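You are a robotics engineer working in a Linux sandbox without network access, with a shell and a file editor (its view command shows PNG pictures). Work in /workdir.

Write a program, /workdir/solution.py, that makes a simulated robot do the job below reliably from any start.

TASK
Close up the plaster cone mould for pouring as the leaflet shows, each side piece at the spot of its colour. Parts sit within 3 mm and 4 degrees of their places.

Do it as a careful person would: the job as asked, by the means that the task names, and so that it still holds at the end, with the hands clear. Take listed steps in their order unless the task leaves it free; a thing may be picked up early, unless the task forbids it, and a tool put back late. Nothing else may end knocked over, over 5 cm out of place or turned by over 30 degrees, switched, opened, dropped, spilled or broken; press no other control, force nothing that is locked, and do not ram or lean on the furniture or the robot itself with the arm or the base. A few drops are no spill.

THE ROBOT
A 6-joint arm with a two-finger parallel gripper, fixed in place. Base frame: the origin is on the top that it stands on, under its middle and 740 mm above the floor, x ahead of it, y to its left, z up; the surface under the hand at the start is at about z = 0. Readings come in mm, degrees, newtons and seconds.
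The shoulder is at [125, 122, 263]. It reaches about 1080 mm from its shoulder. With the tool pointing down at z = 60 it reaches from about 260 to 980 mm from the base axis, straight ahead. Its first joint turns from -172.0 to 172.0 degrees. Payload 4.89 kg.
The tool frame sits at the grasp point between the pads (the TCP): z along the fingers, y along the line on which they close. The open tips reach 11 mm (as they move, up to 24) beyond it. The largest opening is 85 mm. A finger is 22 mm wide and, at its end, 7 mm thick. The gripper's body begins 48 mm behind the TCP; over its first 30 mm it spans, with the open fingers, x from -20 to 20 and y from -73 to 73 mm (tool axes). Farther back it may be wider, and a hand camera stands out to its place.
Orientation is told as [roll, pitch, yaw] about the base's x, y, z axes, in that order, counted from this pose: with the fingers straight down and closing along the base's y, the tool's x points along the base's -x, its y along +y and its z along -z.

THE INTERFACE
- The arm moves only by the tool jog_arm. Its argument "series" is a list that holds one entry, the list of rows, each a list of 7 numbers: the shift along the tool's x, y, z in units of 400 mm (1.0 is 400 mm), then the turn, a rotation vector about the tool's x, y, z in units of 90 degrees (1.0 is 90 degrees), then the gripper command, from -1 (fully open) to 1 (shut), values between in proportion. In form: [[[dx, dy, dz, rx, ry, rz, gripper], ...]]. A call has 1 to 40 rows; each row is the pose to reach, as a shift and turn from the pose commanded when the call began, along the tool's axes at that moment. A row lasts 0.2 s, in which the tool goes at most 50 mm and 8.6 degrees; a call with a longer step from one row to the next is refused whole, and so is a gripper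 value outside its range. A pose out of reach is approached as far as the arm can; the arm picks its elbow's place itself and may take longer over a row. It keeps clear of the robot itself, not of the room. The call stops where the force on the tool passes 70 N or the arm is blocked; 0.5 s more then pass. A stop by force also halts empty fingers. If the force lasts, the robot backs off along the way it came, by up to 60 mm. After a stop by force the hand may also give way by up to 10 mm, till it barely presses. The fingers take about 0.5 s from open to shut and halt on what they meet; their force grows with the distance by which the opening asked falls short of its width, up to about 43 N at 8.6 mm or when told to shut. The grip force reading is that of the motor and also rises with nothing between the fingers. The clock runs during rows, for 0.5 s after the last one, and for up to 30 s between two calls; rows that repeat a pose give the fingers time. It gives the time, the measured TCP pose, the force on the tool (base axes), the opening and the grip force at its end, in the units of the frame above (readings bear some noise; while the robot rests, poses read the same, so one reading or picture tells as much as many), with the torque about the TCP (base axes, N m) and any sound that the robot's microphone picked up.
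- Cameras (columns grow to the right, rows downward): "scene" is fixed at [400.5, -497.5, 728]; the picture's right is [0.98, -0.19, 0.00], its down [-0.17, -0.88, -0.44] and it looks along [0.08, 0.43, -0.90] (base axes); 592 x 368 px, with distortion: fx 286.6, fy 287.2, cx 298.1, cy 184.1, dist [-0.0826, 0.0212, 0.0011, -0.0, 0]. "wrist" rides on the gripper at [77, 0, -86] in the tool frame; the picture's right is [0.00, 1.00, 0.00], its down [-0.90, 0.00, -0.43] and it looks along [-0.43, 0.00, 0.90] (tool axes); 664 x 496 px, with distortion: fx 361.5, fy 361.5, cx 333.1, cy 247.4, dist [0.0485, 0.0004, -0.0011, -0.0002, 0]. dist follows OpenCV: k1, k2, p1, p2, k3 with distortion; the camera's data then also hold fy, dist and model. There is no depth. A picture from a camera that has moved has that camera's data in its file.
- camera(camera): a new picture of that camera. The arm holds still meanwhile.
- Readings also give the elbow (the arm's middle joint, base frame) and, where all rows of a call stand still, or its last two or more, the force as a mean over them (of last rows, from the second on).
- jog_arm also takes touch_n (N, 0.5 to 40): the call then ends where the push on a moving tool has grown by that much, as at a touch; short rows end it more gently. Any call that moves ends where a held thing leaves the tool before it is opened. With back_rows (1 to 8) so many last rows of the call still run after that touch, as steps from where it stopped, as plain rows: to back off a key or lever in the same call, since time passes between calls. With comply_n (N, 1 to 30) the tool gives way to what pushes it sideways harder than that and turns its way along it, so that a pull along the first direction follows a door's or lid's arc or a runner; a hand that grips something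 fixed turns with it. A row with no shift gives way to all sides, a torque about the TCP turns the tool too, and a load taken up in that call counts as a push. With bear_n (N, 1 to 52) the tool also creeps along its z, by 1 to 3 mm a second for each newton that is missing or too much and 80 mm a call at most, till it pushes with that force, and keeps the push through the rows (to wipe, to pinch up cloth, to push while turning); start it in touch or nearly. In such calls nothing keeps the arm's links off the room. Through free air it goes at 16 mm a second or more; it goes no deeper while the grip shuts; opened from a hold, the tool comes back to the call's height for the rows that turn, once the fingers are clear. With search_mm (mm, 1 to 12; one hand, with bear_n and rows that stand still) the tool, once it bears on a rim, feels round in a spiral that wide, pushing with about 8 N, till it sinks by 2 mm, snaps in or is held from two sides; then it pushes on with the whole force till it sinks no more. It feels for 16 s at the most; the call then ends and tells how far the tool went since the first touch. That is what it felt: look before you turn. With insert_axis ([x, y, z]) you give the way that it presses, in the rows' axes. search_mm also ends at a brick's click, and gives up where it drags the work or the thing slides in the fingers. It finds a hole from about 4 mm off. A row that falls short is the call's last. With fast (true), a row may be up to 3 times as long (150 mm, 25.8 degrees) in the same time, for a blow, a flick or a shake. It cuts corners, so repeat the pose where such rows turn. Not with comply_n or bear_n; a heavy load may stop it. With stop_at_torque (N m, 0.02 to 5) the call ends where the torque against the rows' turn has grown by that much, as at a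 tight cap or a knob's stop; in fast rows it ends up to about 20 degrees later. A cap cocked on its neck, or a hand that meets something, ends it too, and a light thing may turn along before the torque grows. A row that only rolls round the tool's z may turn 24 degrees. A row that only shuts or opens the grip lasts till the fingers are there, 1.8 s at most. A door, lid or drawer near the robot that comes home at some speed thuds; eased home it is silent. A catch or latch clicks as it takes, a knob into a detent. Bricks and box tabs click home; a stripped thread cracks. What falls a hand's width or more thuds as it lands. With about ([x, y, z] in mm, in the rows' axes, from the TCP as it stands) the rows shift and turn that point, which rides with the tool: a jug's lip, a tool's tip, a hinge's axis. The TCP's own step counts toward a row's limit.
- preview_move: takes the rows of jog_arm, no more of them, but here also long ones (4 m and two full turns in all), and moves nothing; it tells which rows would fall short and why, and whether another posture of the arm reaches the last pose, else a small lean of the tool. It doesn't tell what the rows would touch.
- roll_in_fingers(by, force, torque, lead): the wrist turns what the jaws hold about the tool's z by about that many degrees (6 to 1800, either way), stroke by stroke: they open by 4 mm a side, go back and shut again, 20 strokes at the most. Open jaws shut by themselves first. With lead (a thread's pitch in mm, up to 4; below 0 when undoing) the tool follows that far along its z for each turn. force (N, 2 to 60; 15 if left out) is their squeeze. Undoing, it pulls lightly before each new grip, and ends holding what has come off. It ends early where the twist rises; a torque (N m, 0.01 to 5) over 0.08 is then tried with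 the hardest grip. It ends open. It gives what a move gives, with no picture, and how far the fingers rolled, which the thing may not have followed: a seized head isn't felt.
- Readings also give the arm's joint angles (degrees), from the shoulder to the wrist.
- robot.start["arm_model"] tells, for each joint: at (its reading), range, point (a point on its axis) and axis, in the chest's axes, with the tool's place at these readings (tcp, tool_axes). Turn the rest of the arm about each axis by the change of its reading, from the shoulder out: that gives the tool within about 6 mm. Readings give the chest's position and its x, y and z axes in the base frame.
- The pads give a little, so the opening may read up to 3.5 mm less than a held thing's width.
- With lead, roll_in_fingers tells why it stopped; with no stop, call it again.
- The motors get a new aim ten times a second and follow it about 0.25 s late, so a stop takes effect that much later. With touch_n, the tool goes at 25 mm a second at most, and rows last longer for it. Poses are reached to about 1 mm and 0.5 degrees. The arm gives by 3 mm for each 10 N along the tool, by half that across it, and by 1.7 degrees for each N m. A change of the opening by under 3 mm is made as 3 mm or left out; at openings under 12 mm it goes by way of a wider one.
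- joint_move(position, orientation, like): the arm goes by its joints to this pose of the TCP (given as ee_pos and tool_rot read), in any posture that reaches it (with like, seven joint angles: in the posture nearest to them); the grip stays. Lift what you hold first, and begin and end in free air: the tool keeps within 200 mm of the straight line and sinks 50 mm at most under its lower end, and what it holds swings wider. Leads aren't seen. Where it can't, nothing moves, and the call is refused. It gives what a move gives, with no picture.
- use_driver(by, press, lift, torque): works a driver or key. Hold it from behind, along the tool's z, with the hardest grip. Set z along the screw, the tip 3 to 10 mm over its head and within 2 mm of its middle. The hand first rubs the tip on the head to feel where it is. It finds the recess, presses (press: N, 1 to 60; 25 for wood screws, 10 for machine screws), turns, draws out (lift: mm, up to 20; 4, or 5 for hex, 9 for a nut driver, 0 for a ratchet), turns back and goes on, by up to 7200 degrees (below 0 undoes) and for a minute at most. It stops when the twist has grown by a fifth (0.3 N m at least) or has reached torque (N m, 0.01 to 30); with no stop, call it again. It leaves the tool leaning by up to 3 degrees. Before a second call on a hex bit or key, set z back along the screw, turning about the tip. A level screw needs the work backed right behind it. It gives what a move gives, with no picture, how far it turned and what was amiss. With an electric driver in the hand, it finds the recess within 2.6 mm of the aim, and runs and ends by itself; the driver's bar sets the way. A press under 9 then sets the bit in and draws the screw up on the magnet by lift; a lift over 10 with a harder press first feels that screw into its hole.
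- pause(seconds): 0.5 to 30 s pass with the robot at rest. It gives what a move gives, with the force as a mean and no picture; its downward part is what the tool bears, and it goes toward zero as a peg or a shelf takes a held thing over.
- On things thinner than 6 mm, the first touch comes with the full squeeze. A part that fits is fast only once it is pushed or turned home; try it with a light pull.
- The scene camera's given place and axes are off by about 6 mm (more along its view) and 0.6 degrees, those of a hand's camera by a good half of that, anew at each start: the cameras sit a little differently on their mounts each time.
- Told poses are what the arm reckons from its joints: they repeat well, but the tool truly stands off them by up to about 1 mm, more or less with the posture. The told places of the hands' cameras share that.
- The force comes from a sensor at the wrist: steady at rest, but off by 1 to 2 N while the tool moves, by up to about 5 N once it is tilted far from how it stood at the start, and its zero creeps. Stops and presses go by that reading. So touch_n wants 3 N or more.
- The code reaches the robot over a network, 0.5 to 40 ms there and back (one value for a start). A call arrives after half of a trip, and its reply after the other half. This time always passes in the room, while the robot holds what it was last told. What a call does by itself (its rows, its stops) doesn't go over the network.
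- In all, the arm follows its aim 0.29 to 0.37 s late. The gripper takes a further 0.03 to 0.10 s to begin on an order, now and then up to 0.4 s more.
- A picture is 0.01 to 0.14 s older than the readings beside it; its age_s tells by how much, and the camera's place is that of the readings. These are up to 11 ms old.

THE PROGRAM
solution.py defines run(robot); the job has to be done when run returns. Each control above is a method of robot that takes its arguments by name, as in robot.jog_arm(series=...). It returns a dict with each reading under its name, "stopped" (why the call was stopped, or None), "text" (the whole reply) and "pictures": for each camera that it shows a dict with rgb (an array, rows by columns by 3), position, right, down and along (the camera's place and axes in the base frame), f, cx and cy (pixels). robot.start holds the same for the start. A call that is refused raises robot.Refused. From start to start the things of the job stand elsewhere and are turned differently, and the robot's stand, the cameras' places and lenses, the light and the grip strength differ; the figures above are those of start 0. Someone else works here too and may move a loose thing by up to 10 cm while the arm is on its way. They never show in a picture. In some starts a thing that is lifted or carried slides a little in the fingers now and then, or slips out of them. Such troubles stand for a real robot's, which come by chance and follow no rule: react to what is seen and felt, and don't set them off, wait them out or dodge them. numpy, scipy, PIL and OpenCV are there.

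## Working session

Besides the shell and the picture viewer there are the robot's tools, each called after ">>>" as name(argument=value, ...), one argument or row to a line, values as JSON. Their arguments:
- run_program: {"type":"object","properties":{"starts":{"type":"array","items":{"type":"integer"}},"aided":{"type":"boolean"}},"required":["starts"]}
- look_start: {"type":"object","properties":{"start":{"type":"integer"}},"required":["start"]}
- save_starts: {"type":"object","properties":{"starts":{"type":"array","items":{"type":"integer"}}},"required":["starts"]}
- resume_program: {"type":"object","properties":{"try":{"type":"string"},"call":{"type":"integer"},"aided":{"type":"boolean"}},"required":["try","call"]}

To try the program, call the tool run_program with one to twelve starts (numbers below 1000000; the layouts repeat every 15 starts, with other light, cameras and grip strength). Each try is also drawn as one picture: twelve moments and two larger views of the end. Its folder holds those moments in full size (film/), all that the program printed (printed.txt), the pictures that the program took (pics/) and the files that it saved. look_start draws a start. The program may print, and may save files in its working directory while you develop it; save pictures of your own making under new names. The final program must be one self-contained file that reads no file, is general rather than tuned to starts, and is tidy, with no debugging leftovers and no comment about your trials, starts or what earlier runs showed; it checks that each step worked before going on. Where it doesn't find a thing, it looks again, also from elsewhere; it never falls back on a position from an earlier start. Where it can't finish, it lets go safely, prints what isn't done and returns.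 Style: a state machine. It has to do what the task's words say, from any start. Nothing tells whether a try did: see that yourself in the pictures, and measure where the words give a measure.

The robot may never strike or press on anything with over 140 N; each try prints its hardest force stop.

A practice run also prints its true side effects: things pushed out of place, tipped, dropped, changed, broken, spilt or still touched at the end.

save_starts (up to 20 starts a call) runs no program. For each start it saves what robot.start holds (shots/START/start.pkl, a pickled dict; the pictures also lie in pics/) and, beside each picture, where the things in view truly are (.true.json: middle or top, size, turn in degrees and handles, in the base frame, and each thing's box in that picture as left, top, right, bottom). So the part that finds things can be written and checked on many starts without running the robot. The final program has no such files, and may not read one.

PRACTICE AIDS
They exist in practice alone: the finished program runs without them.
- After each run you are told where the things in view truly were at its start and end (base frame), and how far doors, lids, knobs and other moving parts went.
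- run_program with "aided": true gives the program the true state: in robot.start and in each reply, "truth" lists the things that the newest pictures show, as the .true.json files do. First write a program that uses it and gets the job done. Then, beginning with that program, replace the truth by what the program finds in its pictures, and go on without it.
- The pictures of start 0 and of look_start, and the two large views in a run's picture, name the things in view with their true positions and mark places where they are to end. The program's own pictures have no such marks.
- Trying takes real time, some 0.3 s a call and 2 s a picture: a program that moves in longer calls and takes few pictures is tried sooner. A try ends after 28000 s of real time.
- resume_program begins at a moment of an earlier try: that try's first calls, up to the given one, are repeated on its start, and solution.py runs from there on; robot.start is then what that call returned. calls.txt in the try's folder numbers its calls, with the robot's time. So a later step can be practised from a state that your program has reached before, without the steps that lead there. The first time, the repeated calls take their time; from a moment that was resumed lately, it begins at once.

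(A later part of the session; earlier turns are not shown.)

```bash
cd /workdir && ls && wc -l src/*.py && cat build.sh && cat src/75_pilot.py
```

```text
build.sh
dev
pics
runs
shots
solution.py
src
start0
   19 src/00_head.py
   87 src/10_geometry.py
  133 src/20_mesh.py
   90 src/30_things.py
  112 src/40_hand.py
   86 src/45_catalogue.py
  172 src/50_view.py
  120 src/55_fit.py
  207 src/60_world.py
  153 src/70_arm.py
  279 src/75_pilot.py
  114 src/78_scout.py
  346 src/80_job.py
 1918 total
#!/bin/sh
cd /workdir
python - "$@" <<'P'
import glob,sys,ast
text='\n\n\n'.join(open(f).read().strip('\n') for f in sorted(glob.glob('src/*.py')))+'\n'
if sys.argv[1:2]==['dev']:
    text+=open('dev/wrap.py').read()
    if sys.argv[2:]: text=text.replace('\nSTOP_AT=None',f"\nSTOP_AT='{sys.argv[2]}'")
ast.parse(text); open('solution.py','w').write(text); print(text.count('\n'),'lines')
P

# ---------------------------------------------------------------- planning the moves

CARRY_HEIGHT = 13                                   # a part is carried low, so that a slip does no harm
SAFE_GAPS = (16, 16, 4)                             # for the hand, the arm and the shoulder's housing
LEG = 14                                            # how many poses of a route are run between two looks
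Move = collections.namedtuple("Move", "grip opening base target stages")


def hand_at(tool, opening):
    balls = hand_balls(round(min(opening, FULL_OPENING)))
    return np.c_[carry(tool, balls[:, :3]), balls[:, 3]]


def grip_depth(mesh, grip):
    """How far a thing reaches in between the fingers."""
    points = carry(inverse(grip.tool), mesh.surface)
    return tip_reach(grip.width) - points[np.abs(points[:, 0]) < 14, 2].min()


class Pilot:
    """Plans and makes the moves of the empty hand, and chooses grips."""

    def __init__(self, arm, world):
        self.arm, self.world = arm, world

    def gaps(self, tool, opening, things):
        """The least gaps between things and the hand, the arm, and the shoulder's housing."""
        links, loose = self.arm.links(tool), [t for t in things if t is not self.world.stand]
        return np.array([self.world.clearance(hand_at(tool, opening), things),
                         self.world.clearance(links[1:], loose), self.world.clearance(links[:1], loose)])

    def gap(self, tool, opening, things):
        return self.gaps(tool, opening, things).min()

    def way_to(self, goal):
        """A path up, over and down to goal that is in reach and clear of all things, or None."""
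        arm, things = self.arm, self.world.besides()
        opening = max(arm.opening, arm.asked_opening)
        least = np.min([SAFE_GAPS, *(self.gaps(pose, opening, things) - 2 for pose in (arm.tool, goal))], axis=0)
        for height in (170, 240, 320, 400):
            up, over = (shifted(pose, Z * max(0, height - pose[2, 3])) for pose in (arm.tool, goal))
            for via in ([], [arm.stretched(up), arm.stretched(over)]):
                corners = [up, *via, over]
                across = [pose for a, b in zip(corners, corners[1:]) for pose in arm.swept(a, b)]
                path = straight(arm.tool, up) + across + straight(over, goal)
                if (all(map(arm.reaches, path[6::3]))
                        and all((self.gaps(pose, opening, things) >= least).all() for pose in path[::3])):
                    return path
        return None

    def travel(self, goal):
        path = self.way_to(goal)
        if path is None:
            raise Halted("there is no clear way")
        self.arm.follow(path)

    def look_at(self, target, distance, side=None, slope=70):
        """Takes a view of a point, looking towards the bearing side if it can; None if no place allows it."""
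        arm, leaflet, poses = self.arm, self.world.leaflet, []
        now, to_leaflet = arm.posture_of(arm.tool), inverse(leaflet.pose)
        surroundings = carry(to_leaflet, target + disc_grid(70, 35))
        for azimuth, elevation in itertools.product(range(0, 360, 20), (85, 70, 57, 45, 35)):
            along = heading(azimuth) * math.cos(math.radians(elevation)) - Z * math.sin(math.radians(elevation))
            right, eye = heading(azimuth + 90), target - along * distance
            tool = frame(eye, np.array([right, np.cross(along, right), along]).T) @ inverse(arm.camera.mount)
            if tool[2, 3] < 140 or not arm.reaches(tool):
                continue
            cost = abs(elevation - slope) + tilt_of(tool @ frame(axes=TOOL_DOWN)) / 4
            cost += np.abs(arm.posture_of(tool) - now)[[0, 5]].sum() / 15
            cost += 0 if side is None else abs(wrapped(azimuth - side)) / 2
            cost += 150 * leaflet.mesh.hides(carry(to_leaflet, eye), surroundings).mean()
            poses.append((cost, tool))
        free = (tool for _, tool in sorted(poses, key=lambda pose: pose[0])
                if (self.gaps(tool, FULL_OPENING, self.world.besides()) >= SAFE_GAPS).all())
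        for path in filter(None, map(self.way_to, itertools.islice(free, 15))):
            arm.asked_opening = FULL_OPENING
            arm.run_along(path, 40)
            return arm.look()
        return None

    def strain(self, tool):
        """How awkward a pose is; infinite if it is out of reach."""
        if self.arm.leeway(tool) < 3:
            return math.inf
        return angle_between(tool[:3, 2], -Z) + max(0, abs(self.arm.posture_of(tool)[5]) - 145)

    def has_room(self, tool, grip, opening, near, far, margin):
        """Whether the open hand can come to tool along its z, and shut there. It may pass closely
        by the things near, and keeps margin from the things far."""
        shut = hand_at(tool, grip.width)
        if (shut[:, 2] - shut[:, 3]).min() < 2:
            return False
        return all(self.arm.reaches(pose)
                   and self.gap(pose, opening, near) > 1 and self.gap(pose, opening, far) > margin
                   for pose in (backed(tool, back) for back in (0, 10, 22, 40, 70, 100)))

    def room_for_leaflet(self):
        """The least shift of the leaflet, back and then along, that takes it clear of the turning
        shoulder without touching other things: its poses on the way, none if it had best stay."""
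        world, leaflet = self.world, self.world.leaflet
        ring = np.array([self.arm.shoulder + heading(swing + 90) * HOUSING_OFFSET
                         for swing in np.arange(*POSTURE_LIMITS[:, 0], 3)])
        low = leaflet.mesh.surface[leaflet.mesh.surface[:, 2] < 110][::4]

        def pinch(pose):
            return max(0, 12 + HOUSING_RADIUS - leaflet.mesh.tree.query(carry(inverse(pose), ring))[0].min())

        def is_free(pose):
            return world.clearance(np.c_[carry(pose, low), np.zeros(len(low))], world.besides(leaflet)) > 8

        choices = [(10 * pinch(leaflet.pose) - 15, [])]
        for back, side in itertools.product(range(0, 51, 10), (1, -1)):
            corner = leaflet.pose @ frame(Y * back)
            poses = (corner @ frame(X * side * along) for along in range(10, 91, 10))
            choices += [(10 * pinch(pose) + length((pose - corner)[:3, 3]) + 2 * back, [corner, pose])
                        for pose in itertools.takewhile(is_free, poses)]
        return min(choices, key=lambda choice: choice[0])[1]

    def seat_goals(self, part):
        return [(self.world.foot, part.seat @ frame(axes=turn(Z * yaw)), part.stages)
                for yaw in range(0, 360, part.period or 15)]

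    def parking_goals(self, part, underside):
        """Poses on that underside, on free places of the table near the part and the foot."""
        world, mesh = self.world, part.mesh
        places = part.middle * (1, 1, 0) + disc_grid(330, 22)
        relief, outside = Relief(world.besides(part)), world.outside()
        room = sum((relief.highest(places, within) == 0) * 1 for within in range(30, 91, 10))
        reach = length((places - self.arm.shoulder)[:, :2])
        costs = (np.abs(length((places - part.middle)[:, :2]) - 70) + length(places - world.foot.middle) / 2 - 45 * room
                 + 4 * np.maximum(outside(places) + 45, 0) + 2 * np.maximum(np.abs(reach - 540) - 150, 0))
        costs[(room * 10 + 20 < mesh.radius - 10) | (length((places - part.middle)[:, :2]) < 45)] = math.inf
        goals = []
        for _ in range(3):
            place = places[costs.argmin()]
            costs[length(places - place) < 80] = math.inf
            for yaw in range(0, 360, 20):
                axes = turn(Z * yaw) @ rotation_onto(underside, -Z)
                at = (place - axes @ mesh.middle) * (1, 1, 0) - Z * (mesh.corners @ axes[2]).min()
                goals.append((world.stand, frame(at, axes), [Z * CARRY_HEIGHT]))
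        return goals

    def choices(self, part):
        """What may be done for a part, the best first, as (part, goals, margin, spare): take it to its
        place; park it more upright; park it as it lies; park a part that stands in the way."""
        undersides, down = sorted(part.undersides(1), key=lambda side: side[2]), -part.pose[2, :3]
        seats = [self.seat_goals(part)]
        parkings = [self.parking_goals(part, side) for side in undersides
                    if angle_between(side, -Z) < max(1, tilt_of(part.pose) - 30)]
        as_it_lies = [self.parking_goals(part, max(undersides, key=lambda side: side @ down))]
        for kinds, margin, spare in ((seats, 10, 18), (seats, 3, 18), (parkings, 10, 18), (parkings, 3, 18),
                                     (as_it_lies, 3, 18), (seats, 1.5, 10), (parkings + as_it_lies, 1.5, 10)):
            yield from ((part, goals, margin, spare) for goals in kinds)
        for other in sorted(self.world.besides(part), key=lambda other: length(other.middle - part.middle)):
            if other in self.world.parts and not other.seated and length(other.middle - part.middle) < 170:
                yield other, self.parking_goals(other, -Z), 1.5, 12

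    def moves(self, part, goals, margin, spare, uses):
        """The moves that take a part to one of the goals, the easiest first. The fingers open by
        spare; uses counts how often each grip has been tried."""
        world, picks, pairs = self.world, [], []
        seating = goals[0][0] is world.foot
        for grip in part.grips:
            if grip.seats or not seating:
                in_sight = carry(inverse(grip.tool), part.mesh.middle)[0]
                cost = grip.cost + self.strain(part.pose @ grip.tool) - 0.3 * in_sight + 12 * uses[id(grip)]
                if cost < math.inf:
                    picks.append((cost, grip))
        picks = (pick for pick in sorted(picks, key=lambda pick: pick[0])
                 if self.has_room(part.pose @ pick[1].tool, pick[1], pick[1].width + spare,
                                  [part], world.besides(part), margin))
        for cost, grip in itertools.islice(picks, 150):
            roll = self.arm.posture_of(part.pose @ grip.tool)[5]
            for base, target, stages in goals:
                tool = base.pose @ target @ grip.tool
                if tool[2, 2] < -0.15:
                    total = cost + self.strain(tool) + abs(self.arm.posture_of(tool)[5] - roll) / 20
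                    if total < math.inf:
                        pairs.append((total, Move(grip, min(grip.width + spare, FULL_OPENING), base, target, stages)))
        near = [t for t in world.mould if t is not part] if seating else []
        for _, move in sorted(pairs, key=lambda pair: pair[0])[:400]:
            tools = [move.base.pose @ shifted(move.target, stage) @ move.grip.tool for stage in (0, move.stages[0])]
            if all(self.has_room(tool, move.grip, move.grip.width + 12, near, world.besides(part, *near), margin)
                   for tool in tools):
                yield move


class Route:
    """The way of a held part to a move's first stage: round things rather than over them, as low
    as they allow, and away from the table's edge."""
    STEP = 14

    def __init__(self, pilot, part, hold, move):
        self.arm, self.world, self.mesh, self.hold = pilot.arm, pilot.world, part.mesh, hold
        self.start, self.goal = part.pose, move.base.pose @ shifted(move.target, move.stages[0])
        self.ends = carry(self.start, self.mesh.middle), carry(self.goal, self.mesh.middle)
        self.relief, self.outside = Relief(self.world.besides(part)), self.world.outside()
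        body = np.vstack([thinned(self.mesh.corners, 80), thinned(self.mesh.surface, 120)])
        hand = hand_at(inverse(hold), move.grip.width)
        self.body = len(body)
        self.points = np.vstack([body] + [hand[:, :3]] * 3) - self.mesh.middle
        self.widths, self.depths = (np.concatenate([np.zeros(len(body))] + [hand[:, 3] * part for part in parts])
                                    for parts in ((0.5, 0.85, 1), (1, 0.87, 0.53)))
        change = self.goal @ inverse(self.start)
        quaternion = Rotation.from_matrix(change[:3, :3]).as_quat()
        yaw = math.degrees(2 * math.atan2(quaternion[2], quaternion[3]))
        self.tipping = rotvec_of(turn(-Z * yaw) @ change[:3, :3])
        first, last = (self.arm.posture_of(pose @ inverse(hold)) for pose in (self.start, self.goal))
        by_joints = (last[0] - first[0]) - (last[5] - first[5])
        self.yaw = by_joints + wrapped(yaw - by_joints)

    def pose_over(self, place, margin):
        """The part's lowest safe pose over a place, and how high above the table that is."""
        gone, left = (length((place - end)[:2]) for end in self.ends)
        progress = min(1, max(0, (gone + 1e-3) / (gone + left + 1e-3) - 0.08) / 0.75)
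        axes = turn(Z * self.yaw * progress) @ turn(self.tipping * progress) @ self.start[:3, :3]
        points = self.points @ axes.T + place * (1, 1, 0)
        under = self.relief.highest(points, self.widths + min(margin, gone / 3, 3 + left / 3))
        z = (under + self.depths - points[:, 2]).max() + CARRY_HEIGHT
        return frame([*place[:2], z] - axes @ self.mesh.middle, axes), z + points[:self.body, 2].min()

    def passable(self, pose, margin):
        tool = pose @ inverse(self.hold)
        return (self.arm.leeway(tool) > margin
                and self.world.clearance(self.arm.links(tool), [self.world.leaflet]) > margin)

    def places(self):
        """The cheapest chain of grid places, searched from the goal back to the start."""
        start, goal = (end * (1, 1, 0) for end in self.ends)

        def place_of(cell):
            return goal + self.STEP * np.array([*cell, 0])

        @functools.lru_cache(maxsize=None)
        def height_at(cell):
            place = place_of(cell)
            if length(place - start) + length(place - goal) > length(goal - start) + 400:
                return None
            pose, height = self.pose_over(place, 14)
            return height if self.passable(pose, 2) else None

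        queue, came_from = [(0, 0, (0, 0), (0, 0), 0)], {}
        while queue:
            _, cost, cell, before, height = heapq.heappop(queue)
            if cell in came_from:
                continue
            came_from[cell] = before
            if length(place_of(cell) - start) < self.STEP * 1.2:
                chain = [start]
                while cell != (0, 0):
                    chain.append(place_of(cell))
                    cell = came_from[cell]
                return np.array(chain + [goal])
            for step in itertools.product((-1, 0, 1), repeat=2):
                ahead = cell[0] + step[0], cell[1] + step[1]
                if ahead not in came_from and (level := height_at(ahead)) is not None:
                    place = place_of(ahead)
                    rate = 1 + (level - CARRY_HEIGHT) / 12 + max(0, self.outside(place) + 25) / 20
                    total = cost + rate * self.STEP * math.hypot(*step) + 2 * abs(level - height)
                    heapq.heappush(queue, (total + length(place - start), total, ahead, cell, level))
        return None

    def poses(self):
        """Closely spaced poses along the way, or None if there is none."""
        chain = self.places()
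        if chain is None:
            return None
        for _ in range(3):
            chain[1:-1] = (chain[:-2] + 2 * chain[1:-1] + chain[2:]) / 4
        n = max(3, math.ceil((abs(self.yaw) + length(self.tipping)) / 3 / (len(chain) - 1)))
        places = [a + (b - a) * k / n for a, b in zip(chain, chain[1:]) for k in range(n)] + [chain[-1]]
        poses = [self.pose_over(place, 6)[0] for place in places]
        heights = np.array([carry(pose, self.mesh.middle)[2] for pose in poses])
        lifts = ndimage.maximum_filter1d(heights, 5) - heights
        corners = [self.start] + [shifted(pose, Z * lift) for pose, lift in zip(poses, lifts)] + [self.goal]
        way = [pose for a, b in zip(corners, corners[1:]) for pose in straight(a, b, 6)]
        return way if all(self.passable(pose, -5) for pose in way) else None
```

```bash
cd /workdir && cat src/80_job.py
```

```text
# ---------------------------------------------------------------- the job

IN_PLACE = (2.3, 3.0)                               # mm and degrees
MOST_TRIES, MOST_TROUBLES = 12, 40
State = enum.Enum("State", "FIND_LEAFLET SURVEY MAKE_ROOM CALIBRATE INSPECT CHOOSE LOCATE PLAN PICK CARRY PLACE "
                           "RECOVER TIDY DONE")


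class Job:
    """The state machine. Each state has a method of its name that does one step, checks it and
    returns the next state; a step that fails raises Halted, which leads to RECOVER."""

    def __init__(self, robot):
        self.arm, self.world = Arm(robot), World()
        self.pilot = Pilot(self.arm, self.world)
        self.scout = Scout(self.pilot)
        self.checkpoint = State.FIND_LEAFLET        # where to go on after a trouble
        self.leaflet_way = []                       # the poses through which the leaflet goes back
        self.part = self.move = None
        self.hold = None                            # the held part's pose in the tool frame
        self.trail = []                             # its poses since it was picked up
        self.tries, self.grip_uses = collections.Counter(), collections.Counter()

    def run(self):
        state, troubles = State.FIND_LEAFLET, 0
        while state is not State.DONE and troubles < MOST_TROUBLES + 5:
            try:
                state = getattr(self, state.name.lower())()
            except Halted as trouble:
                print(f"{state.name.lower()}: {trouble}")
                troubles += 1
                if troubles >= MOST_TROUBLES:
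                    self.checkpoint = State.TIDY
                state = State.RECOVER
        missing = [part.name for part in self.world.parts if not part.seated]
        print(f"Not done: {', '.join(missing)} not in place." if missing else "The mould is closed.")

    @staticmethod
    def give_up(reason):
        print(f"Giving up: {reason}.")
        return State.TIDY

    # ---- getting ready

    def find_leaflet(self):
        """Looks round for the leaflet, and then straight at it till that bears its pose out."""
        world, leaflet = self.world, self.world.leaflet
        swing = self.arm.posture_of(self.arm.tool)[0]
        for more, tilt in ((0, 20), (0, 40), (0, -20), (40, 0), (80, 0), (-30, 0)):
            views = self.scout.look_round(np.clip(swing + more, -105, 115), tilt)
            if world.find_leaflet(views):
                for _ in range(3):
                    before = leaflet.middle
                    views.append(self.scout.look_at_leaflet())
                    if world.find_leaflet(views) and length(leaflet.middle - before) < 30:
                        world.footings += [carry(leaflet.pose, (x, -60, 0))[:2] for x in (-200, 200)]
                        self.checkpoint = State.SURVEY
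                        return State.SURVEY
        return self.give_up("the leaflet is not to be seen")

    def survey(self):
        """Looks over the table round the leaflet and, once the arm has room, for all the parts."""
        world, focus = self.world, carry(self.world.leaflet.pose, WORK_AREA)
        self.scout.sweep([], focus)
        if self.tries[world.leaflet] < 3 and self.pilot.room_for_leaflet():
            return State.MAKE_ROOM
        self.scout.sweep([world.foot, *world.parts], focus)
        return State.CALIBRATE

    def make_room(self):
        """Moves the leaflet aside if the arm's shoulder would brush it."""
        way = self.pilot.room_for_leaflet()
        self.tries[self.world.leaflet] += 1
        if way and self.tries[self.world.leaflet] < 6:
            self.leaflet_way = self.leaflet_way or [way[0], self.world.leaflet.pose]
            self.move_leaflet(way)
        return self.checkpoint

    def move_leaflet(self, way):
        """Takes the leaflet by its top edge through some poses, just clear of the table."""
        arm, pilot, world, leaflet = self.arm, self.pilot, self.world, self.world.leaflet
        grip = min(leaflet.grips, key=lambda g: g.cost + sum(pilot.strain(p @ g.tool) for p in (leaflet.pose, *way)))
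        arm.asked_opening = 60
        pilot.travel(backed(leaflet.pose @ grip.tool, 70))
        if arm.feel(leaflet.pose @ grip.tool, 8, 8):
            arm.set_fingers(grip.squeeze)
            lifted = [shifted(pose, Z * 3) for pose in (leaflet.pose, *way)]
            for pose in (*lifted, way[-1]):
                if not arm.feel(pose @ grip.tool, 20, 6):
                    break
            leaflet.put(levelled(leaflet.mesh, arm.tool @ inverse(grip.tool)))
            arm.set_fingers(60)
        arm.go(backed(arm.tool, 70))
        views = list(self.scout.views_of(leaflet.middle, 480, [30]))
        seen = world.measure(leaflet, views)
        if seen.score > DOUBTFUL:
            leaflet.put(seen.pose)
        else:
            world.find_leaflet(views + [self.scout.look_at_leaflet()])

    def calibrate(self):
        """Finds how the camera sits on the hand from views of the foot from all sides."""
        world, foot = self.world, self.world.foot
        if not foot.sure and not self.scout.hunt(foot):
            return self.give_up("the foot is not to be seen")
        views = [view for side, distance, slope in ((-135, 290, 70), (-45, 260, 60), (45, 330, 75), (135, 270, 62))
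                 for view in self.scout.views_of(foot.middle + Z * 12, distance, [side], slope)]
        if min(world.measure(foot, [view]).score for view in views or [self.arm.look()]) < DOUBTFUL:
            foot.sure = False
            raise Halted("the foot is not where it was")
        foot.put(fit(foot.mesh, foot.pose, views, ON_TABLE, (12, *FAR), world.screens(foot), calibrate=True))
        self.checkpoint = State.INSPECT
        return State.CHOOSE

    # ---- one part after the other

    def inspect(self):
        """Checks the foot and the parts on it from two sides. The hoop vouches for the parts within it."""
        world, foot = self.world, self.world.foot
        for thing in (foot, self.part):
            if not thing.sure and not self.scout.hunt(thing):
                return self.give_up(f"the {thing.name} is not to be seen")
        views = list(self.scout.views_of(carry(foot.pose, world.shape_of(foot).middle + Z * 15), 280, (-70, 70), 62))
        seen = world.measure(foot, views)
        if seen.score < DOUBTFUL:
            foot.sure = False
            raise Halted("the foot is not where it was")
        world.put(foot, seen.pose)
        for part in world.mould[:0:-1]:
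            spun = foot.pose @ part.seat @ frame(axes=turn(Z * bearing((inverse(foot.pose) @ part.pose)[:3, 0])))
            seen = world.measure(part, views, FAR[2:], SETTLED, spun)
            if seen.share > 0.3:
                part.put(seen.pose)
                part.sure = seen.score > DOUBTFUL
                part.seated = seen.score > FOUND and (world.error_of(part) < IN_PLACE).all()
            if part.seated and part is world.hoop:
                break
        world.review(views[-1])
        return State.CHOOSE

    def choose(self):
        self.part = next((part for part in self.world.parts if not part.seated), None)
        return State.LOCATE if self.part else State.TIDY

    def locate(self):
        world, part, scout = self.world, self.part, self.scout
        if part.sure and stands_on_table(part.pose):
            for view in scout.views_of(part.middle, 340, [0], 75):
                world.review(view)
                scout.search_in(view, [], 0)
                seen = world.best_turn(part, world.measure(part, [view]), [view])
                if seen.score > FOUND:
                    part.put(seen.pose)
        elif part.sure:
            scout.confirm(part)
        if not part.sure and not scout.hunt(part):
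            return self.give_up(f"the {part.name} is not to be seen")
        scout.update(part)
        part.seated = (world.error_of(part) < IN_PLACE).all()
        return State.CHOOSE if part.seated else State.PLAN

    def plan(self):
        """Chooses a move to the part's place or, if no grip allows that, one that helps towards it."""
        part, pilot = self.part, self.pilot
        self.tries[part] += 1
        if self.tries[part] > MOST_TRIES:
            return self.give_up(f"the {part.name} does not get into its place")
        if not part.period:
            part.put(unspun(part.pose))
        for taken, *choice in pilot.choices(part):
            for move in itertools.islice(pilot.moves(taken, *choice, self.grip_uses), 4):
                tool = move.grip.tool
                if pilot.way_to(backed(taken.pose @ tool, 100)) and Route(pilot, taken, inverse(tool), move).poses():
                    self.part, self.move = taken, move
                    return State.PICK
        print(f"plan: no way is found to take the {part.name}")
        self.tries[part] += 3
        part.sure = False
        return State.MAKE_ROOM

    def pick(self):
        """Closes in on the part with two looks on the way, and grips it."""
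        arm, world, part, grip = self.arm, self.world, self.part, self.move.grip
        depth, planned = grip_depth(part.mesh, grip), part.middle
        self.grip_uses[id(grip)] += 1
        arm.asked_opening = self.move.opening
        for back, go in ((depth + 75, self.pilot.travel), (depth + 10, arm.go)):
            go(backed(part.pose @ grip.tool, back))
            view = arm.look()
            seen = world.measure(part, [view])
            if seen.score < DOUBTFUL or length(carry(seen.pose, part.mesh.middle) - planned) > 8:
                part.sure = False
                raise Halted(f"the {part.name} is not where it was")
            part.put(seen.pose)
            if world.review(view, part):
                return State.CHOOSE
        if not arm.feel(part.pose @ grip.tool, 6, 8):
            raise Halted(f"the fingers met something on their way to the {part.name}")
        arm.settle(part.pose @ grip.tool, 0.6)
        self.hold, self.trail = inverse(arm.tool) @ part.pose, [part.pose]
        arm.set_fingers(grip.squeeze)
        self.watch()
        return State.CARRY

    def watch(self):
        """Takes a view of the held part and renews its pose in the hand. Halts if the hold has failed."""
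        arm, part = self.arm, self.part
        view, sightings = arm.look(), []
        part.put(view.tool @ self.hold)
        for slide, swing in ((0, 0), (7, 0), (14, 0), (4, 10), (4, -10), (22, 0), (8, 22), (8, -22)):
            guess = view.tool @ frame(Z * slide, turn(Y * swing)) @ self.hold
            seen = self.world.measure(part, [view], FAR, LOOSE, guess)
            sightings.append(seen._replace(score=seen.score - 0.05 * bool(sightings)))
            if sightings[-1].score > SEEN_IN_HAND or sightings[0].share < 0.15:
                break
        best = max(sightings, key=lambda seen: seen.score)
        if sightings[0].share >= 0.15:
            part.sure = best.score > DOUBTFUL
            if not part.sure:
                raise Halted(f"the {part.name} has left the hand")
            part.put(best.pose)
            self.hold = inverse(view.tool) @ part.pose
        if not self.is_gripped():
            raise Halted(f"the {part.name} is not gripped well")
        return view

    def is_gripped(self):
        return -4.5 < self.arm.opening - self.move.grip.width < 4

    def has_slid(self):
        off = self.hold @ self.move.grip.tool
        return off[2, 3] > 0.4 * grip_depth(self.part.mesh, self.move.grip) or length(rotvec_of(off)) > 10

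    def carry(self):
        """Carries the part in short legs, and looks after each at it and at what lies ahead."""
        arm, part = self.arm, self.part
        way = Route(self.pilot, part, self.hold, self.move).poses()
        if way is None:
            raise Halted(f"there is no way for the {part.name}")
        for leg in np.split(np.array(way), range(5, len(way) - 3, LEG)):
            self.trail += list(leg)
            tools = leg @ inverse(self.hold)
            sinking = (np.maximum.accumulate(leg[:, 2, 3]) - leg[:, 2, 3]).max() > 6
            arm.follow(tools, 16, **({"touch_n": 15} if sinking else {}))
            view = self.watch()
            if self.has_slid() and self.world.is_over_bare_table(part, part.pose):
                raise Halted(f"the {part.name} has slid in the fingers")
            if self.world.review(view, part):
                return State.CARRY
        return State.PLACE

    def tool_for(self, offset):
        return self.move.base.pose @ shifted(self.move.target, offset) @ inverse(self.hold)

    def approach(self, stage):
        """Goes to a stage, and renews the poses of the held part and of the mould from one and the same view."""
        world, foot = self.world, self.world.foot
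        if not self.arm.feel(self.tool_for(stage), 10, 8):
            raise Halted(f"the {self.part.name} met something on its way in")
        view = self.watch()
        if self.move.base is foot:
            seen = world.measure(foot, [view], FAR[2:], STEADY)
            if seen.score < DOUBTFUL_CLOSE_UP:
                foot.sure = False
                raise Halted("the foot is not where it was")
            world.put(foot, seen.pose)

    def place(self):
        """Brings the part in by its stages and down till it rests, and lets go of it."""
        arm, part, move = self.arm, self.part, self.move
        seating = move.base is self.world.foot
        for stage in move.stages[:-1]:
            self.approach(stage)
            self.trail.append(part.pose)
        for nudge in (0 * X, 0 * X, X, -X, Y, -Y):
            self.approach(move.stages[-1])
            self.trail.append(part.pose)
            above = move.stages[-1] + nudge
            arm.settle(self.tool_for(above))
            arm.feel(self.tool_for(above * (1, 1, 0) - Z * (3 if seating else 12)), 6, 3)
            self.watch()
            if not seating or (inverse(move.base.pose @ move.target) @ part.pose)[2, 3] < 1.8:
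                self.let_go()
                part.seated = seating
                return State.INSPECT if seating else State.CHOOSE
        raise Halted(f"the {part.name} does not go home")

    def let_go(self):
        arm = self.arm
        arm.set_fingers(max(arm.opening, self.move.grip.width) + 12)
        self.hold = None
        self.draw_back(grip_depth(self.part.mesh, self.move.grip) + 25)

    def draw_back(self, distance):
        """Draws the hand back along the fingers or, where the arm can't do that, upwards."""
        arm = self.arm
        goals = (backed(arm.tool, distance), shifted(arm.tool, Z * distance))
        arm.run_along([next(filter(arm.reaches, goals), goals[1])], 15)

    # ---- troubles and the end

    def recover(self):
        """Sets down what is still held, and takes the hand clear."""
        arm, part = self.arm, self.part
        if self.hold is None:
            arm.set_fingers(max(arm.asked_opening, arm.opening, 30))
            self.draw_back(60 * (arm.tool[2, 3] < 330))
            return self.checkpoint
        if arm.opening > arm.asked_opening + 1 or part.sure and self.is_gripped():
            self.set_down()
        part.put(arm.tool @ self.hold)
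        part.sure = False
        self.let_go()
        return self.checkpoint

    def set_down(self):
        """Lowers the held part: into its place if it is almost there, else onto the bare table,
        back along the way that it came."""
        arm, world, part = self.arm, self.world, self.part
        trail, self.trail = self.trail, []
        if not (world.error_of(part) < (6, 6)).all():
            while trail and not world.is_over_bare_table(part, arm.tool @ self.hold):
                unhindered = arm.feel(trail[-3:][0] @ inverse(self.hold), 12, 8)
                trail = trail[:-3] if unhindered else []
            upright = shifted(levelled(part.mesh, arm.tool @ self.hold), Z * CARRY_HEIGHT) @ inverse(self.hold)
            if (tilt_of(arm.tool @ self.hold) < 35 and arm.reaches(upright)
                    and self.pilot.gap(upright, arm.opening, world.besides(part)) > 3):
                arm.feel(upright, 12, 8)
        lowest = min(carry(arm.tool @ self.hold, part.mesh.corners)[:, 2].min(), arm.tool[2, 3] - 20)
        arm.feel(shifted(arm.tool, -Z * (lowest + 3)), 5)

    def tidy(self):
        """Puts the leaflet back and lifts the hand clear."""
        arm, way = self.arm, self.leaflet_way
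        self.checkpoint = State.TIDY
        for _ in range(3):
            if way and length((way[-1] - self.world.leaflet.pose)[:2, 3]) > 12:
                self.move_leaflet(way)
        arm.run_along([shifted(arm.tool, Z * max(0, 330 - arm.tool[2, 3]))], 40)
        return State.DONE


def run(robot):
    Job(robot).run()
```

```bash
cd /workdir && cat src/00_head.py src/10_geometry.py src/20_mesh.py src/30_things.py src/40_hand.py
```

```text
"""Closes up the plaster cone mould as its leaflet shows.

Every thing is found in the wrist camera's pictures by matching its shape. The parts go onto the
foot one by one: tip insert, red, blue, yellow and green side pieces, hoop, cover, funnel.
Lengths are in mm, angles in degrees; a pose is a 4 x 4 matrix in the base frame.
"""
import collections
import enum
import functools
import heapq
import itertools
import math

import cv2
import numpy as np
from scipy import ndimage
from scipy.spatial import ConvexHull, cKDTree
from scipy.spatial.transform import Rotation


# ---------------------------------------------------------------- geometry

X, Y, Z = np.eye(3)


def length(v):
    return np.linalg.norm(v, axis=-1)


def unit(v):
    v = np.asarray(v, float)
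    return v / np.maximum(length(v)[..., None], 1e-12)


def turn(rotvec):
    """Rotation matrix of a rotation vector."""
    return cv2.Rodrigues(np.radians(np.asarray(rotvec, float)))[0]


def rotvec_of(matrix):
    return Rotation.from_matrix(matrix[:3, :3]).as_rotvec(degrees=True)


def frame(at=(0, 0, 0), axes=None):
    pose = np.eye(4)
    pose[:3, 3] = at
    if axes is not None:
        pose[:3, :3] = axes
    return pose


def inverse(pose):
    return frame(-pose[:3, :3].T @ pose[:3, 3], pose[:3, :3].T)


def carry(pose, points):
    return np.asarray(points, float) @ pose[:3, :3].T + pose[:3, 3]


def shifted(pose, by):
    return frame(pose[:3, 3] + by, pose[:3, :3])


def backed(pose, by):
    """The pose drawn back along its own z."""
    return shifted(pose, -by * pose[:3, 2])


def heading(degrees):
    return np.array([math.cos(math.radians(degrees)), math.sin(math.radians(degrees)), 0.0])


def bearing(v):
    return math.degrees(math.atan2(v[1], v[0]))


def angle_between(a, b):
    return math.degrees(math.acos(max(-1.0, min(1.0, unit(a) @ unit(b)))))


def tilt_of(pose):
    return angle_between(pose[:3, 2], Z)


def wrapped(degrees):
    return (degrees + 180) % 360 - 180


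def rotation_onto(a, b):
    """The least rotation that takes direction a to direction b."""
    axis = np.cross(a, b)
    if length(axis) < 1e-9:
        axis = np.cross(a, X if abs(unit(a)[0]) < 0.9 else Y)
    return turn(unit(axis) * angle_between(a, b))


def disc_grid(radius, step):
    """Level offsets on a square grid within a circle."""
    line = np.arange(-(radius // step), radius // step + 1) * step
    points = np.stack(np.meshgrid(line, line, [0.0]), axis=-1).reshape(-1, 3)
    return points[length(points) <= radius]


def thinned(items, most):
    return items[::len(items) // most + 1]

# ---------------------------------------------------------------- meshes

class Mesh:
    """Triangles of a solid, with sample points on its edges and faces."""

    def __init__(self):
        self.vertices = np.zeros((0, 3))
        self.faces = []
        self.face_tones = []

    def add(self, points, faces, tone):
        first = len(self.vertices)
        self.vertices = np.vstack([self.vertices, np.reshape(points, (-1, 3))])
        self.faces += [[first + i for i in face] for face in faces]
        self.face_tones += [tone] * len(faces)
        return self

    def join(self, other, pose):
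        self.add(carry(pose, other.vertices), other.faces, None)
        self.face_tones[-len(other.faces):] = other.face_tones
        return self

    def sweep(self, grid, tone, full_turn=True):
        """grid[i][j]: point j of a closed profile (up outside, down inside) at station i."""
        n, m = np.shape(grid)[:2]
        faces = [[i * m + j, (i + 1) % n * m + j, (i + 1) % n * m + (j + 1) % m, i * m + (j + 1) % m]
                 for i in range(n if full_turn else n - 1) for j in range(m)]
        if not full_turn:
            for j in range(m // 2 - 1):
                quad = [j, j + 1, m - 2 - j, m - 1 - j]
                faces += [quad, [(n - 1) * m + k for k in quad[::-1]]]
        return self.add(grid, faces, tone)

    def lathe(self, profile, tone, sides=40):
        swell = 2 / (1 + math.cos(math.pi / sides))
        return self.sweep([[heading(360 * i / sides) * r * swell + Z * z for r, z in profile]
                           for i in range(sides)], tone)

    def box(self, low, high, tone):
        corners = list(itertools.product(*zip(low, high)))
        faces = [[0, 1, 3, 2], [4, 6, 7, 5], [0, 4, 5, 1], [2, 3, 7, 6], [0, 2, 6, 4], [1, 5, 7, 3]]
        return self.add(corners, faces, tone)

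    def spot(self, middle, normal, radius, tone):
        axes = rotation_onto(Z, normal)
        rim = [middle + axes @ (heading(15 * i) * radius * 1.004 + 0.1 * Z) for i in range(24)]
        return self.add(rim, [list(range(24))], tone)

    def finish(self, spacing):
        v = self.vertices
        normals = unit([np.cross(v[f], v[np.roll(f, -1)]).sum(axis=0) for f in self.faces])
        fans = np.array([(f[0], f[k], f[k + 1], i)
                         for i, f in enumerate(self.faces) for k in range(1, len(f) - 1)])
        self.triangles = v[fans[:, :3]]
        self.normals = normals[fans[:, 3]]
        self.tones = np.array(self.face_tones)[fans[:, 3]]
        self.hull = ConvexHull(v)
        self.corners = v[self.hull.vertices]
        self.middle = (v.min(axis=0) + v.max(axis=0)) / 2
        self.radius = length(v - self.middle).max()
        self.sample_edges(normals, spacing)
        self.sample_faces(spacing)
        return self

    def sample_edges(self, normals, spacing):
        v, neighbours, samples = self.vertices, {}, []
        for i, face in enumerate(self.faces):
            for a, b in zip(face, np.roll(face, -1)):
                neighbours.setdefault((min(a, b), max(a, b)), []).append(i)
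        for (a, b), sides in neighbours.items():
            span = length(v[b] - v[a])
            bend = angle_between(normals[sides[0]], normals[sides[-1]]) if len(sides) > 1 else 180
            if bend > 0.5 and span > 0.5:
                n = max(1, round(span / spacing))
                hollow = (v[self.faces[sides[-1]]].mean(axis=0) - v[a]) @ normals[sides[0]] > 0.01
                samples += [(a, b, sides[0], sides[-1], (k + 0.5) / n, span / n, bend, hollow) for k in range(n)]
        a, b, left, right, part, self.lengths, bend, hollow = np.array(samples).T
        a, b, left, right = (k.astype(int) for k in (a, b, left, right))
        self.points = v[a] + (v[b] - v[a]) * part[:, None]
        self.tangents = unit(v[b] - v[a])
        self.sides = normals[left], normals[right]
        self.crease = bend > 25
        self.faint = (bend < 60) | (hollow > 0)

    def sample_faces(self, spacing):
        """Scatters points over the faces: many for distances, a few of each tone for matching."""
        dice = np.random.default_rng(0)
        a, b, c = self.triangles.transpose(1, 0, 2)
        areas = length(np.cross(b - a, c - a)) / 2
        owners = dice.choice(len(areas), round(2 * areas.sum() / spacing ** 2), p=areas / areas.sum())
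        scattered = np.einsum("ij,ijk->ik", dice.dirichlet((1, 1, 1), len(owners)), self.triangles[owners])
        self.surface = np.vstack([scattered, self.points])
        self.tree = cKDTree(self.surface)
        few = np.concatenate([np.flatnonzero(self.tones[owners] == tone)[:100] for tone in set(self.tones)])
        self.patches, self.patch_owners = scattered[few], owners[few]

    def cast(self, eye, points):
        """For the rays from eye through points: the triangle met first (or -1) and how far
        along the way to the point that is."""
        front = np.flatnonzero(((eye - self.triangles[:, 0]) * self.normals).sum(axis=1) > 1e-3)
        a, b, c = (self.triangles[front] - eye).transpose(1, 0, 2)
        volume = (a * np.cross(b, c)).sum(axis=1)[:, None]
        volume[np.abs(volume) < 1e-6] = -1e-6
        rays = points - eye
        u, v, w = (rays @ (np.cross(p, q) / volume).T for p, q in ((b, c), (c, a), (a, b)))
        nearness = np.where((u >= 0) & (v >= 0) & (w >= 0), u + v + w, 0)
        if not nearness.size:
            return np.full(len(points), -1), np.full(len(points), np.inf)
        best = nearness.argmax(axis=1)
        nearest = nearness[np.arange(len(points)), best]
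        return np.where(nearest > 0, front[best], -1), 1 / np.maximum(nearest, 1e-9)

    def hides(self, eye, points):
        return self.cast(eye, points)[1] < 1 - 0.7 / length(points - eye)

    def visible_edges(self, eye, most=2000):
        """Indices of the samples on creases and on the silhouette, as seen from eye, and their
        weights: their lengths, less on faint creases."""
        towards = unit(eye - self.points)
        left, right = ((towards * side).sum(axis=1) for side in self.sides)
        silhouette = left * right < 0
        shown = thinned(np.flatnonzero(self.crease & (np.maximum(left, right) > 0.08) | silhouette), most)
        shown = shown[~self.hides(eye, self.points[shown])]
        return shown, (self.lengths * np.where(self.faint & ~silhouette, 0.25, 1))[shown]

    def visible_patches(self, eye):
        """Points on the faces that are seen from eye, and their tones."""
        facing = (unit(eye - self.patches) * self.normals[self.patch_owners]).sum(axis=1) > 0.3
        points, owners = self.patches[facing], self.patch_owners[facing]
        met, part = self.cast(eye, points)
        shown = (part > 0.998) & (self.tones[met] == self.tones[owners])
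        return points[shown], self.tones[owners[shown]]

# ---------------------------------------------------------------- the shapes of the things

WHITE, RED, BLUE, YELLOW, GREEN, SALMON, DARK, GREY, BROWN, PALE = range(10)
SPOT_ORDER = (RED, BLUE, YELLOW, GREEN)             # anticlockwise round the foot
SECTORS = (-14, 96, 192, 264, 346)                  # where the side pieces part, degrees


def octagon(half, z):
    short = half * (1.2 * math.sqrt(2) - 1)
    return [turn(Z * 90 * q) @ corner for q in range(4) for corner in ([half, short, z], [short, half, z])]


def cone_radius(z):
    """Radius of the cavity at height z of a side piece."""
    return 6.5 + (z - 16.5) * 0.3516


def foot_mesh():
    mesh = Mesh().box((-84.7, -84.7, 0), (84.7, 84.7, 14), DARK)
    rim = [(68, 14), (68, 36), (53, 36), (50.8, 33), (50.8, 28)]
    mesh.sweep([[[half * x, half * y, z] for half, z in rim]
                for x, y in ((1, -1), (1, 1), (-1, 1), (-1, -1))], WHITE)
    mesh.sweep([[ray * r + Z * z for r, z in ((60 / abs(ray).max(), 27), (60 / abs(ray).max(), 28),
                                              (15.52, 28), (15.52, 20), (0.1, 20), (0.1, 15))]
                for ray in map(heading, range(0, 360, 9))], WHITE)
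    for q, tone in enumerate(SPOT_ORDER):
        mesh.spot(heading(45 + 90 * q) * 85 + Z * 36, Z, 6.75, tone)
    return mesh


def piece_mesh(q):
    first, last = (math.radians(a - 90 * q) for a in SECTORS[q:q + 2])
    gap, steps = 0.35, np.arange(13) / 4
    outer, inner = [], []
    for z, half, radius in ((0, 48, 15.9), (3, 50, 15.9), (16.49, 50, 15.9), (16.5, 50, 0), (50, 50, 0),
                            (50.01, 47, 0), (79.5, 47, 0), (95, 44.35, 0)):
        radius = radius or cone_radius(z)
        corners = np.array([[half, half * math.tan(first) + gap, z], *octagon(half, z)[:2],
                            [half / math.tan(last) + gap, half, z]])
        outer.append(np.stack([np.interp(steps, range(4), c) for c in corners.T], axis=1))
        angles = np.degrees(np.linspace(first + gap / radius, last - gap / radius, 13))
        inner.append([heading(a) * radius + Z * z for a in angles])
    grid = np.array(outer + inner[::-1]).transpose(1, 0, 2) @ turn(Z * 90 * q).T
    outward = heading(45 + 90 * q)
    return (Mesh().sweep(grid, WHITE, full_turn=False)
            .spot(outward * 43.65 + Z * 95, Z, 7.45, SPOT_ORDER[q])
            .spot(outward * 60 + Z * 28, outward, 9, SPOT_ORDER[q]))


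def hoop_mesh():
    wall = [octagon(50.9, 0), octagon(50.9, 18), octagon(47.7, 18), octagon(47.7, 0)]
    return (Mesh().sweep(np.array(wall).transpose(1, 0, 2), GREY)
            .box((50.9, -8, 1.5), (77.7, 8, 18), DARK).box((-77.7, -8, 1.5), (-50.9, 8, 18), DARK))


def insert_mesh():
    return Mesh().lathe([(13, 0), (15, 3), (15, 23.1), (14.1, 24), (6.33, 24), (1, 8), (1, 0)], SALMON)


def cover_mesh():
    return Mesh().lathe([(30, 0), (31, 6), (44, 6), (44, 17.3), (22, 18), (21.3, 36), (10, 36), (8.5, 34), (8.5, 0)],
                        WHITE)


def funnel_mesh():
    return Mesh().lathe([(6.2, 0), (7.9, 6), (7.9, 22), (11.3, 24), (28, 52), (29, 62), (25.9, 62),
                         (25.6, 51.5), (4.4, 23), (4.4, 0)], BLUE)


def block_mesh():
    return Mesh().box((-35, -35, 0), (35, 35, 32), BROWN)


def cast_mesh():
    return Mesh().lathe([(33.5, 0), (0.5, 97), (0.1, 97), (0.1, 0)], WHITE)


def leaflet_mesh():
    board = [(-96.5, 4), (-94.8, 3), (55.7, 264), (54, 265)]
    prop = [(-94, 3), (85, 3), (-2, 160), (-4, 160)]
    mesh = Mesh().box((-210, -96, 0), (210, 96.5, 3), GREY)
    for profile, ends, tone in ((board, (-210, 210), WHITE), (prop, (-127, -125), GREY), (prop, (125, 127), GREY)):
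        mesh.sweep([[[x, y, z] for y, z in profile[::-1]] for x in ends], tone, full_turn=False)
    return mesh


def stand_mesh():
    """The robot's own plate and pedestal."""
    return Mesh().box((-115, -216, 70), (152, 135, 100), DARK).lathe([(165, 0), (150, 70), (1, 70), (1, 0)], DARK)


# ---------------------------------------------------------------- the hand and its grips

FULL_OPENING = 85.1
Grip = collections.namedtuple("Grip", "tool width squeeze cost seats")


def tip_reach(opening):
    """How far the fingertips stand beyond the TCP."""
    return math.sqrt(57.5 ** 2 - (opening / 2 - 5.7) ** 2) - 33.2


@functools.lru_cache(maxsize=None)
def finger_mesh(opening):
    """The fingers as they hide things from the camera, with a little to spare."""
    mesh, half, tip = Mesh(), opening / 2, tip_reach(opening)
    for side in (1, -1):
        for wide, low, high, back, front in ((12.5, half - 1, half + 9, tip - 40, tip + 1.5),
                                             (11, half + 7, half + 19, tip - 50, tip - 6),
                                             (21, half - 3, half + 24, -70, tip - 36),
                                             (21, min(half - 3, 8), 80, -70, tip - 48)):
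            low, high = sorted((side * low, side * high))
            mesh.box((-wide, low, back), (wide, high, front), DARK)
    return mesh.finish(50)


@functools.lru_cache(maxsize=None)
def hand_balls(opening):
    """Balls (x, y, z, radius) in the tool frame that cover fingers, gripper and camera."""
    half, tip = opening / 2, tip_reach(opening)
    balls = [(0, 0, -100, 42), (0, 0, -140, 45), (0, 0, -190, 48), (0, 0, -242, 62),
             (85, 0, -108, 38), (45, 0, -115, 30), (0, 0, -70, 25)]
    for side in (1, -1):
        balls += [(x, side * (half + 4), tip - back, 4) for x in (-7, 0, 7) for back in (4, 12, 22, 32)]
        balls += [(0, side * (half + 11), tip - back, 8) for back in (16, 28)]
        balls += [(x, side * (half + 11), tip - 48, 12) for x in (-8, 8)]
        balls += [(0, side * (half / 2 + 32), -58, 21), (0, side * 28, -68, 22)]
    return np.array(balls, float)


def pinches(middle, closing, width, depths, swings, leans=(0,), squeeze=0, cost=0, seats=True):
    """Grips, in a thing's frame, that pinch it at middle along closing with the fingertips a depth
    beyond. The hand comes from above, swung about the closing line and leaning along it."""
    across = np.cross(closing, -Z)
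    grips = []
    for depth, swing, lean, flip in itertools.product(depths, swings, leans, (0, 180)):
        axes = turn(closing * swing) @ turn(across * lean) @ np.array([across, closing, -Z]).T @ turn(Z * flip)
        tool = frame(middle + axes[:, 2] * (depth - tip_reach(width)), axes)
        grips.append(Grip(tool, width, squeeze, cost + 2 * (depths[0] - depth), seats))
    return grips


def round_pinches(z, *shape, **manner):
    return [grip for a in range(0, 180, 15) for grip in pinches(Z * z, heading(a), *shape, **manner)]


def piece_grips(q):
    """Across the wall from the cavity to the outside; or, to stand it up, across a parting face
    or from edge to edge."""
    inner, outer = math.sqrt(cone_radius(62) ** 2 - 10 ** 2), 56.4
    outward = heading(45 + 90 * q)
    grips = pinches(outward * (inner + outer) / 2 + Z * 62, outward, outer - inner, (0,),
                    (0, 6, -6, 12, -12), (0, 5, 10))
    for cut, face in ((SECTORS[q + 1], 90 * q), (SECTORS[q], 90 * q + 90)):
        on_cut = heading(cut) * 26
        width = 50 - on_cut @ heading(face)
        closing = heading(face + ((cut - face) % 180 - 90) / 2)
        for z, cost in ((38, 0), (54, 10)):
            grips += pinches(on_cut + heading(face) * width / 2 + Z * z, closing, width, (12,),
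                             range(-180, 180, 10), cost=cost, seats=False)
    for z, half, cost in ((38, 50, 10), (64, 47, 25)):
        first, last = (ray * half / abs(ray).max() + Z * z for ray in map(heading, SECTORS[q:q + 2]))
        if length(last - first) < FULL_OPENING - 6:
            grips += pinches((first + last) / 2, unit(last - first), length(last - first), (9, 5),
                             range(-180, 180, 10), cost=cost, seats=False)
    return grips


def hoop_grips():
    """By a lug; or, to move it first, by its wall."""
    grips = []
    for a in (0, 180):
        grips += pinches(heading(a) * 66 + Z * 12, heading(a + 90), 16, (8, 5), (8, 18, 28, 0, -12, -24, -36))
    for a in range(0, 360, 90):
        for along in ((-22, 22) if a % 180 == 0 else (0,)):
            grips += pinches(heading(a) * 49.3 + heading(a + 90) * along + Z * 11, heading(a), 3.2, (7, 3),
                             range(-36, 37, 12), cost=30, seats=False)
    return grips


def insert_grips():
    return (round_pinches(19, 30, (8, 4, 0), (0, 10, -10, 20, -20, 35, -35, 50, -50))
            + round_pinches(10, 30, (5,), range(-180, 180, 20), seats=False))


def cover_grips():
    return (round_pinches(29, 44, (8, 5, 2), (0, 10, -10, 20, -20, 28, -28, 35, -35))
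            + round_pinches(-3, 61, (8, 4), range(120, 241, 10), seats=False))


def funnel_grips():
    return (round_pinches(57, 57.5, (11,), (0, 10, -10, 20, -20, 30, -30, 40, -40, 55, -55), squeeze=53)
            + round_pinches(13, 15.8, (5,), range(-180, 180, 15), squeeze=11, seats=False))


def leaflet_grips():
    down = unit([0, -150.5, -261])
    normal = np.cross(X, down)
    return [Grip(frame([x, 55, 264.5] + down * (30 - tip_reach(2)),
                       np.array([np.cross(side * normal, down), side * normal, down]).T), 2, 0, abs(x) / 10, True)
            for x in (0, -60, 60) for side in (1, -1)]
```

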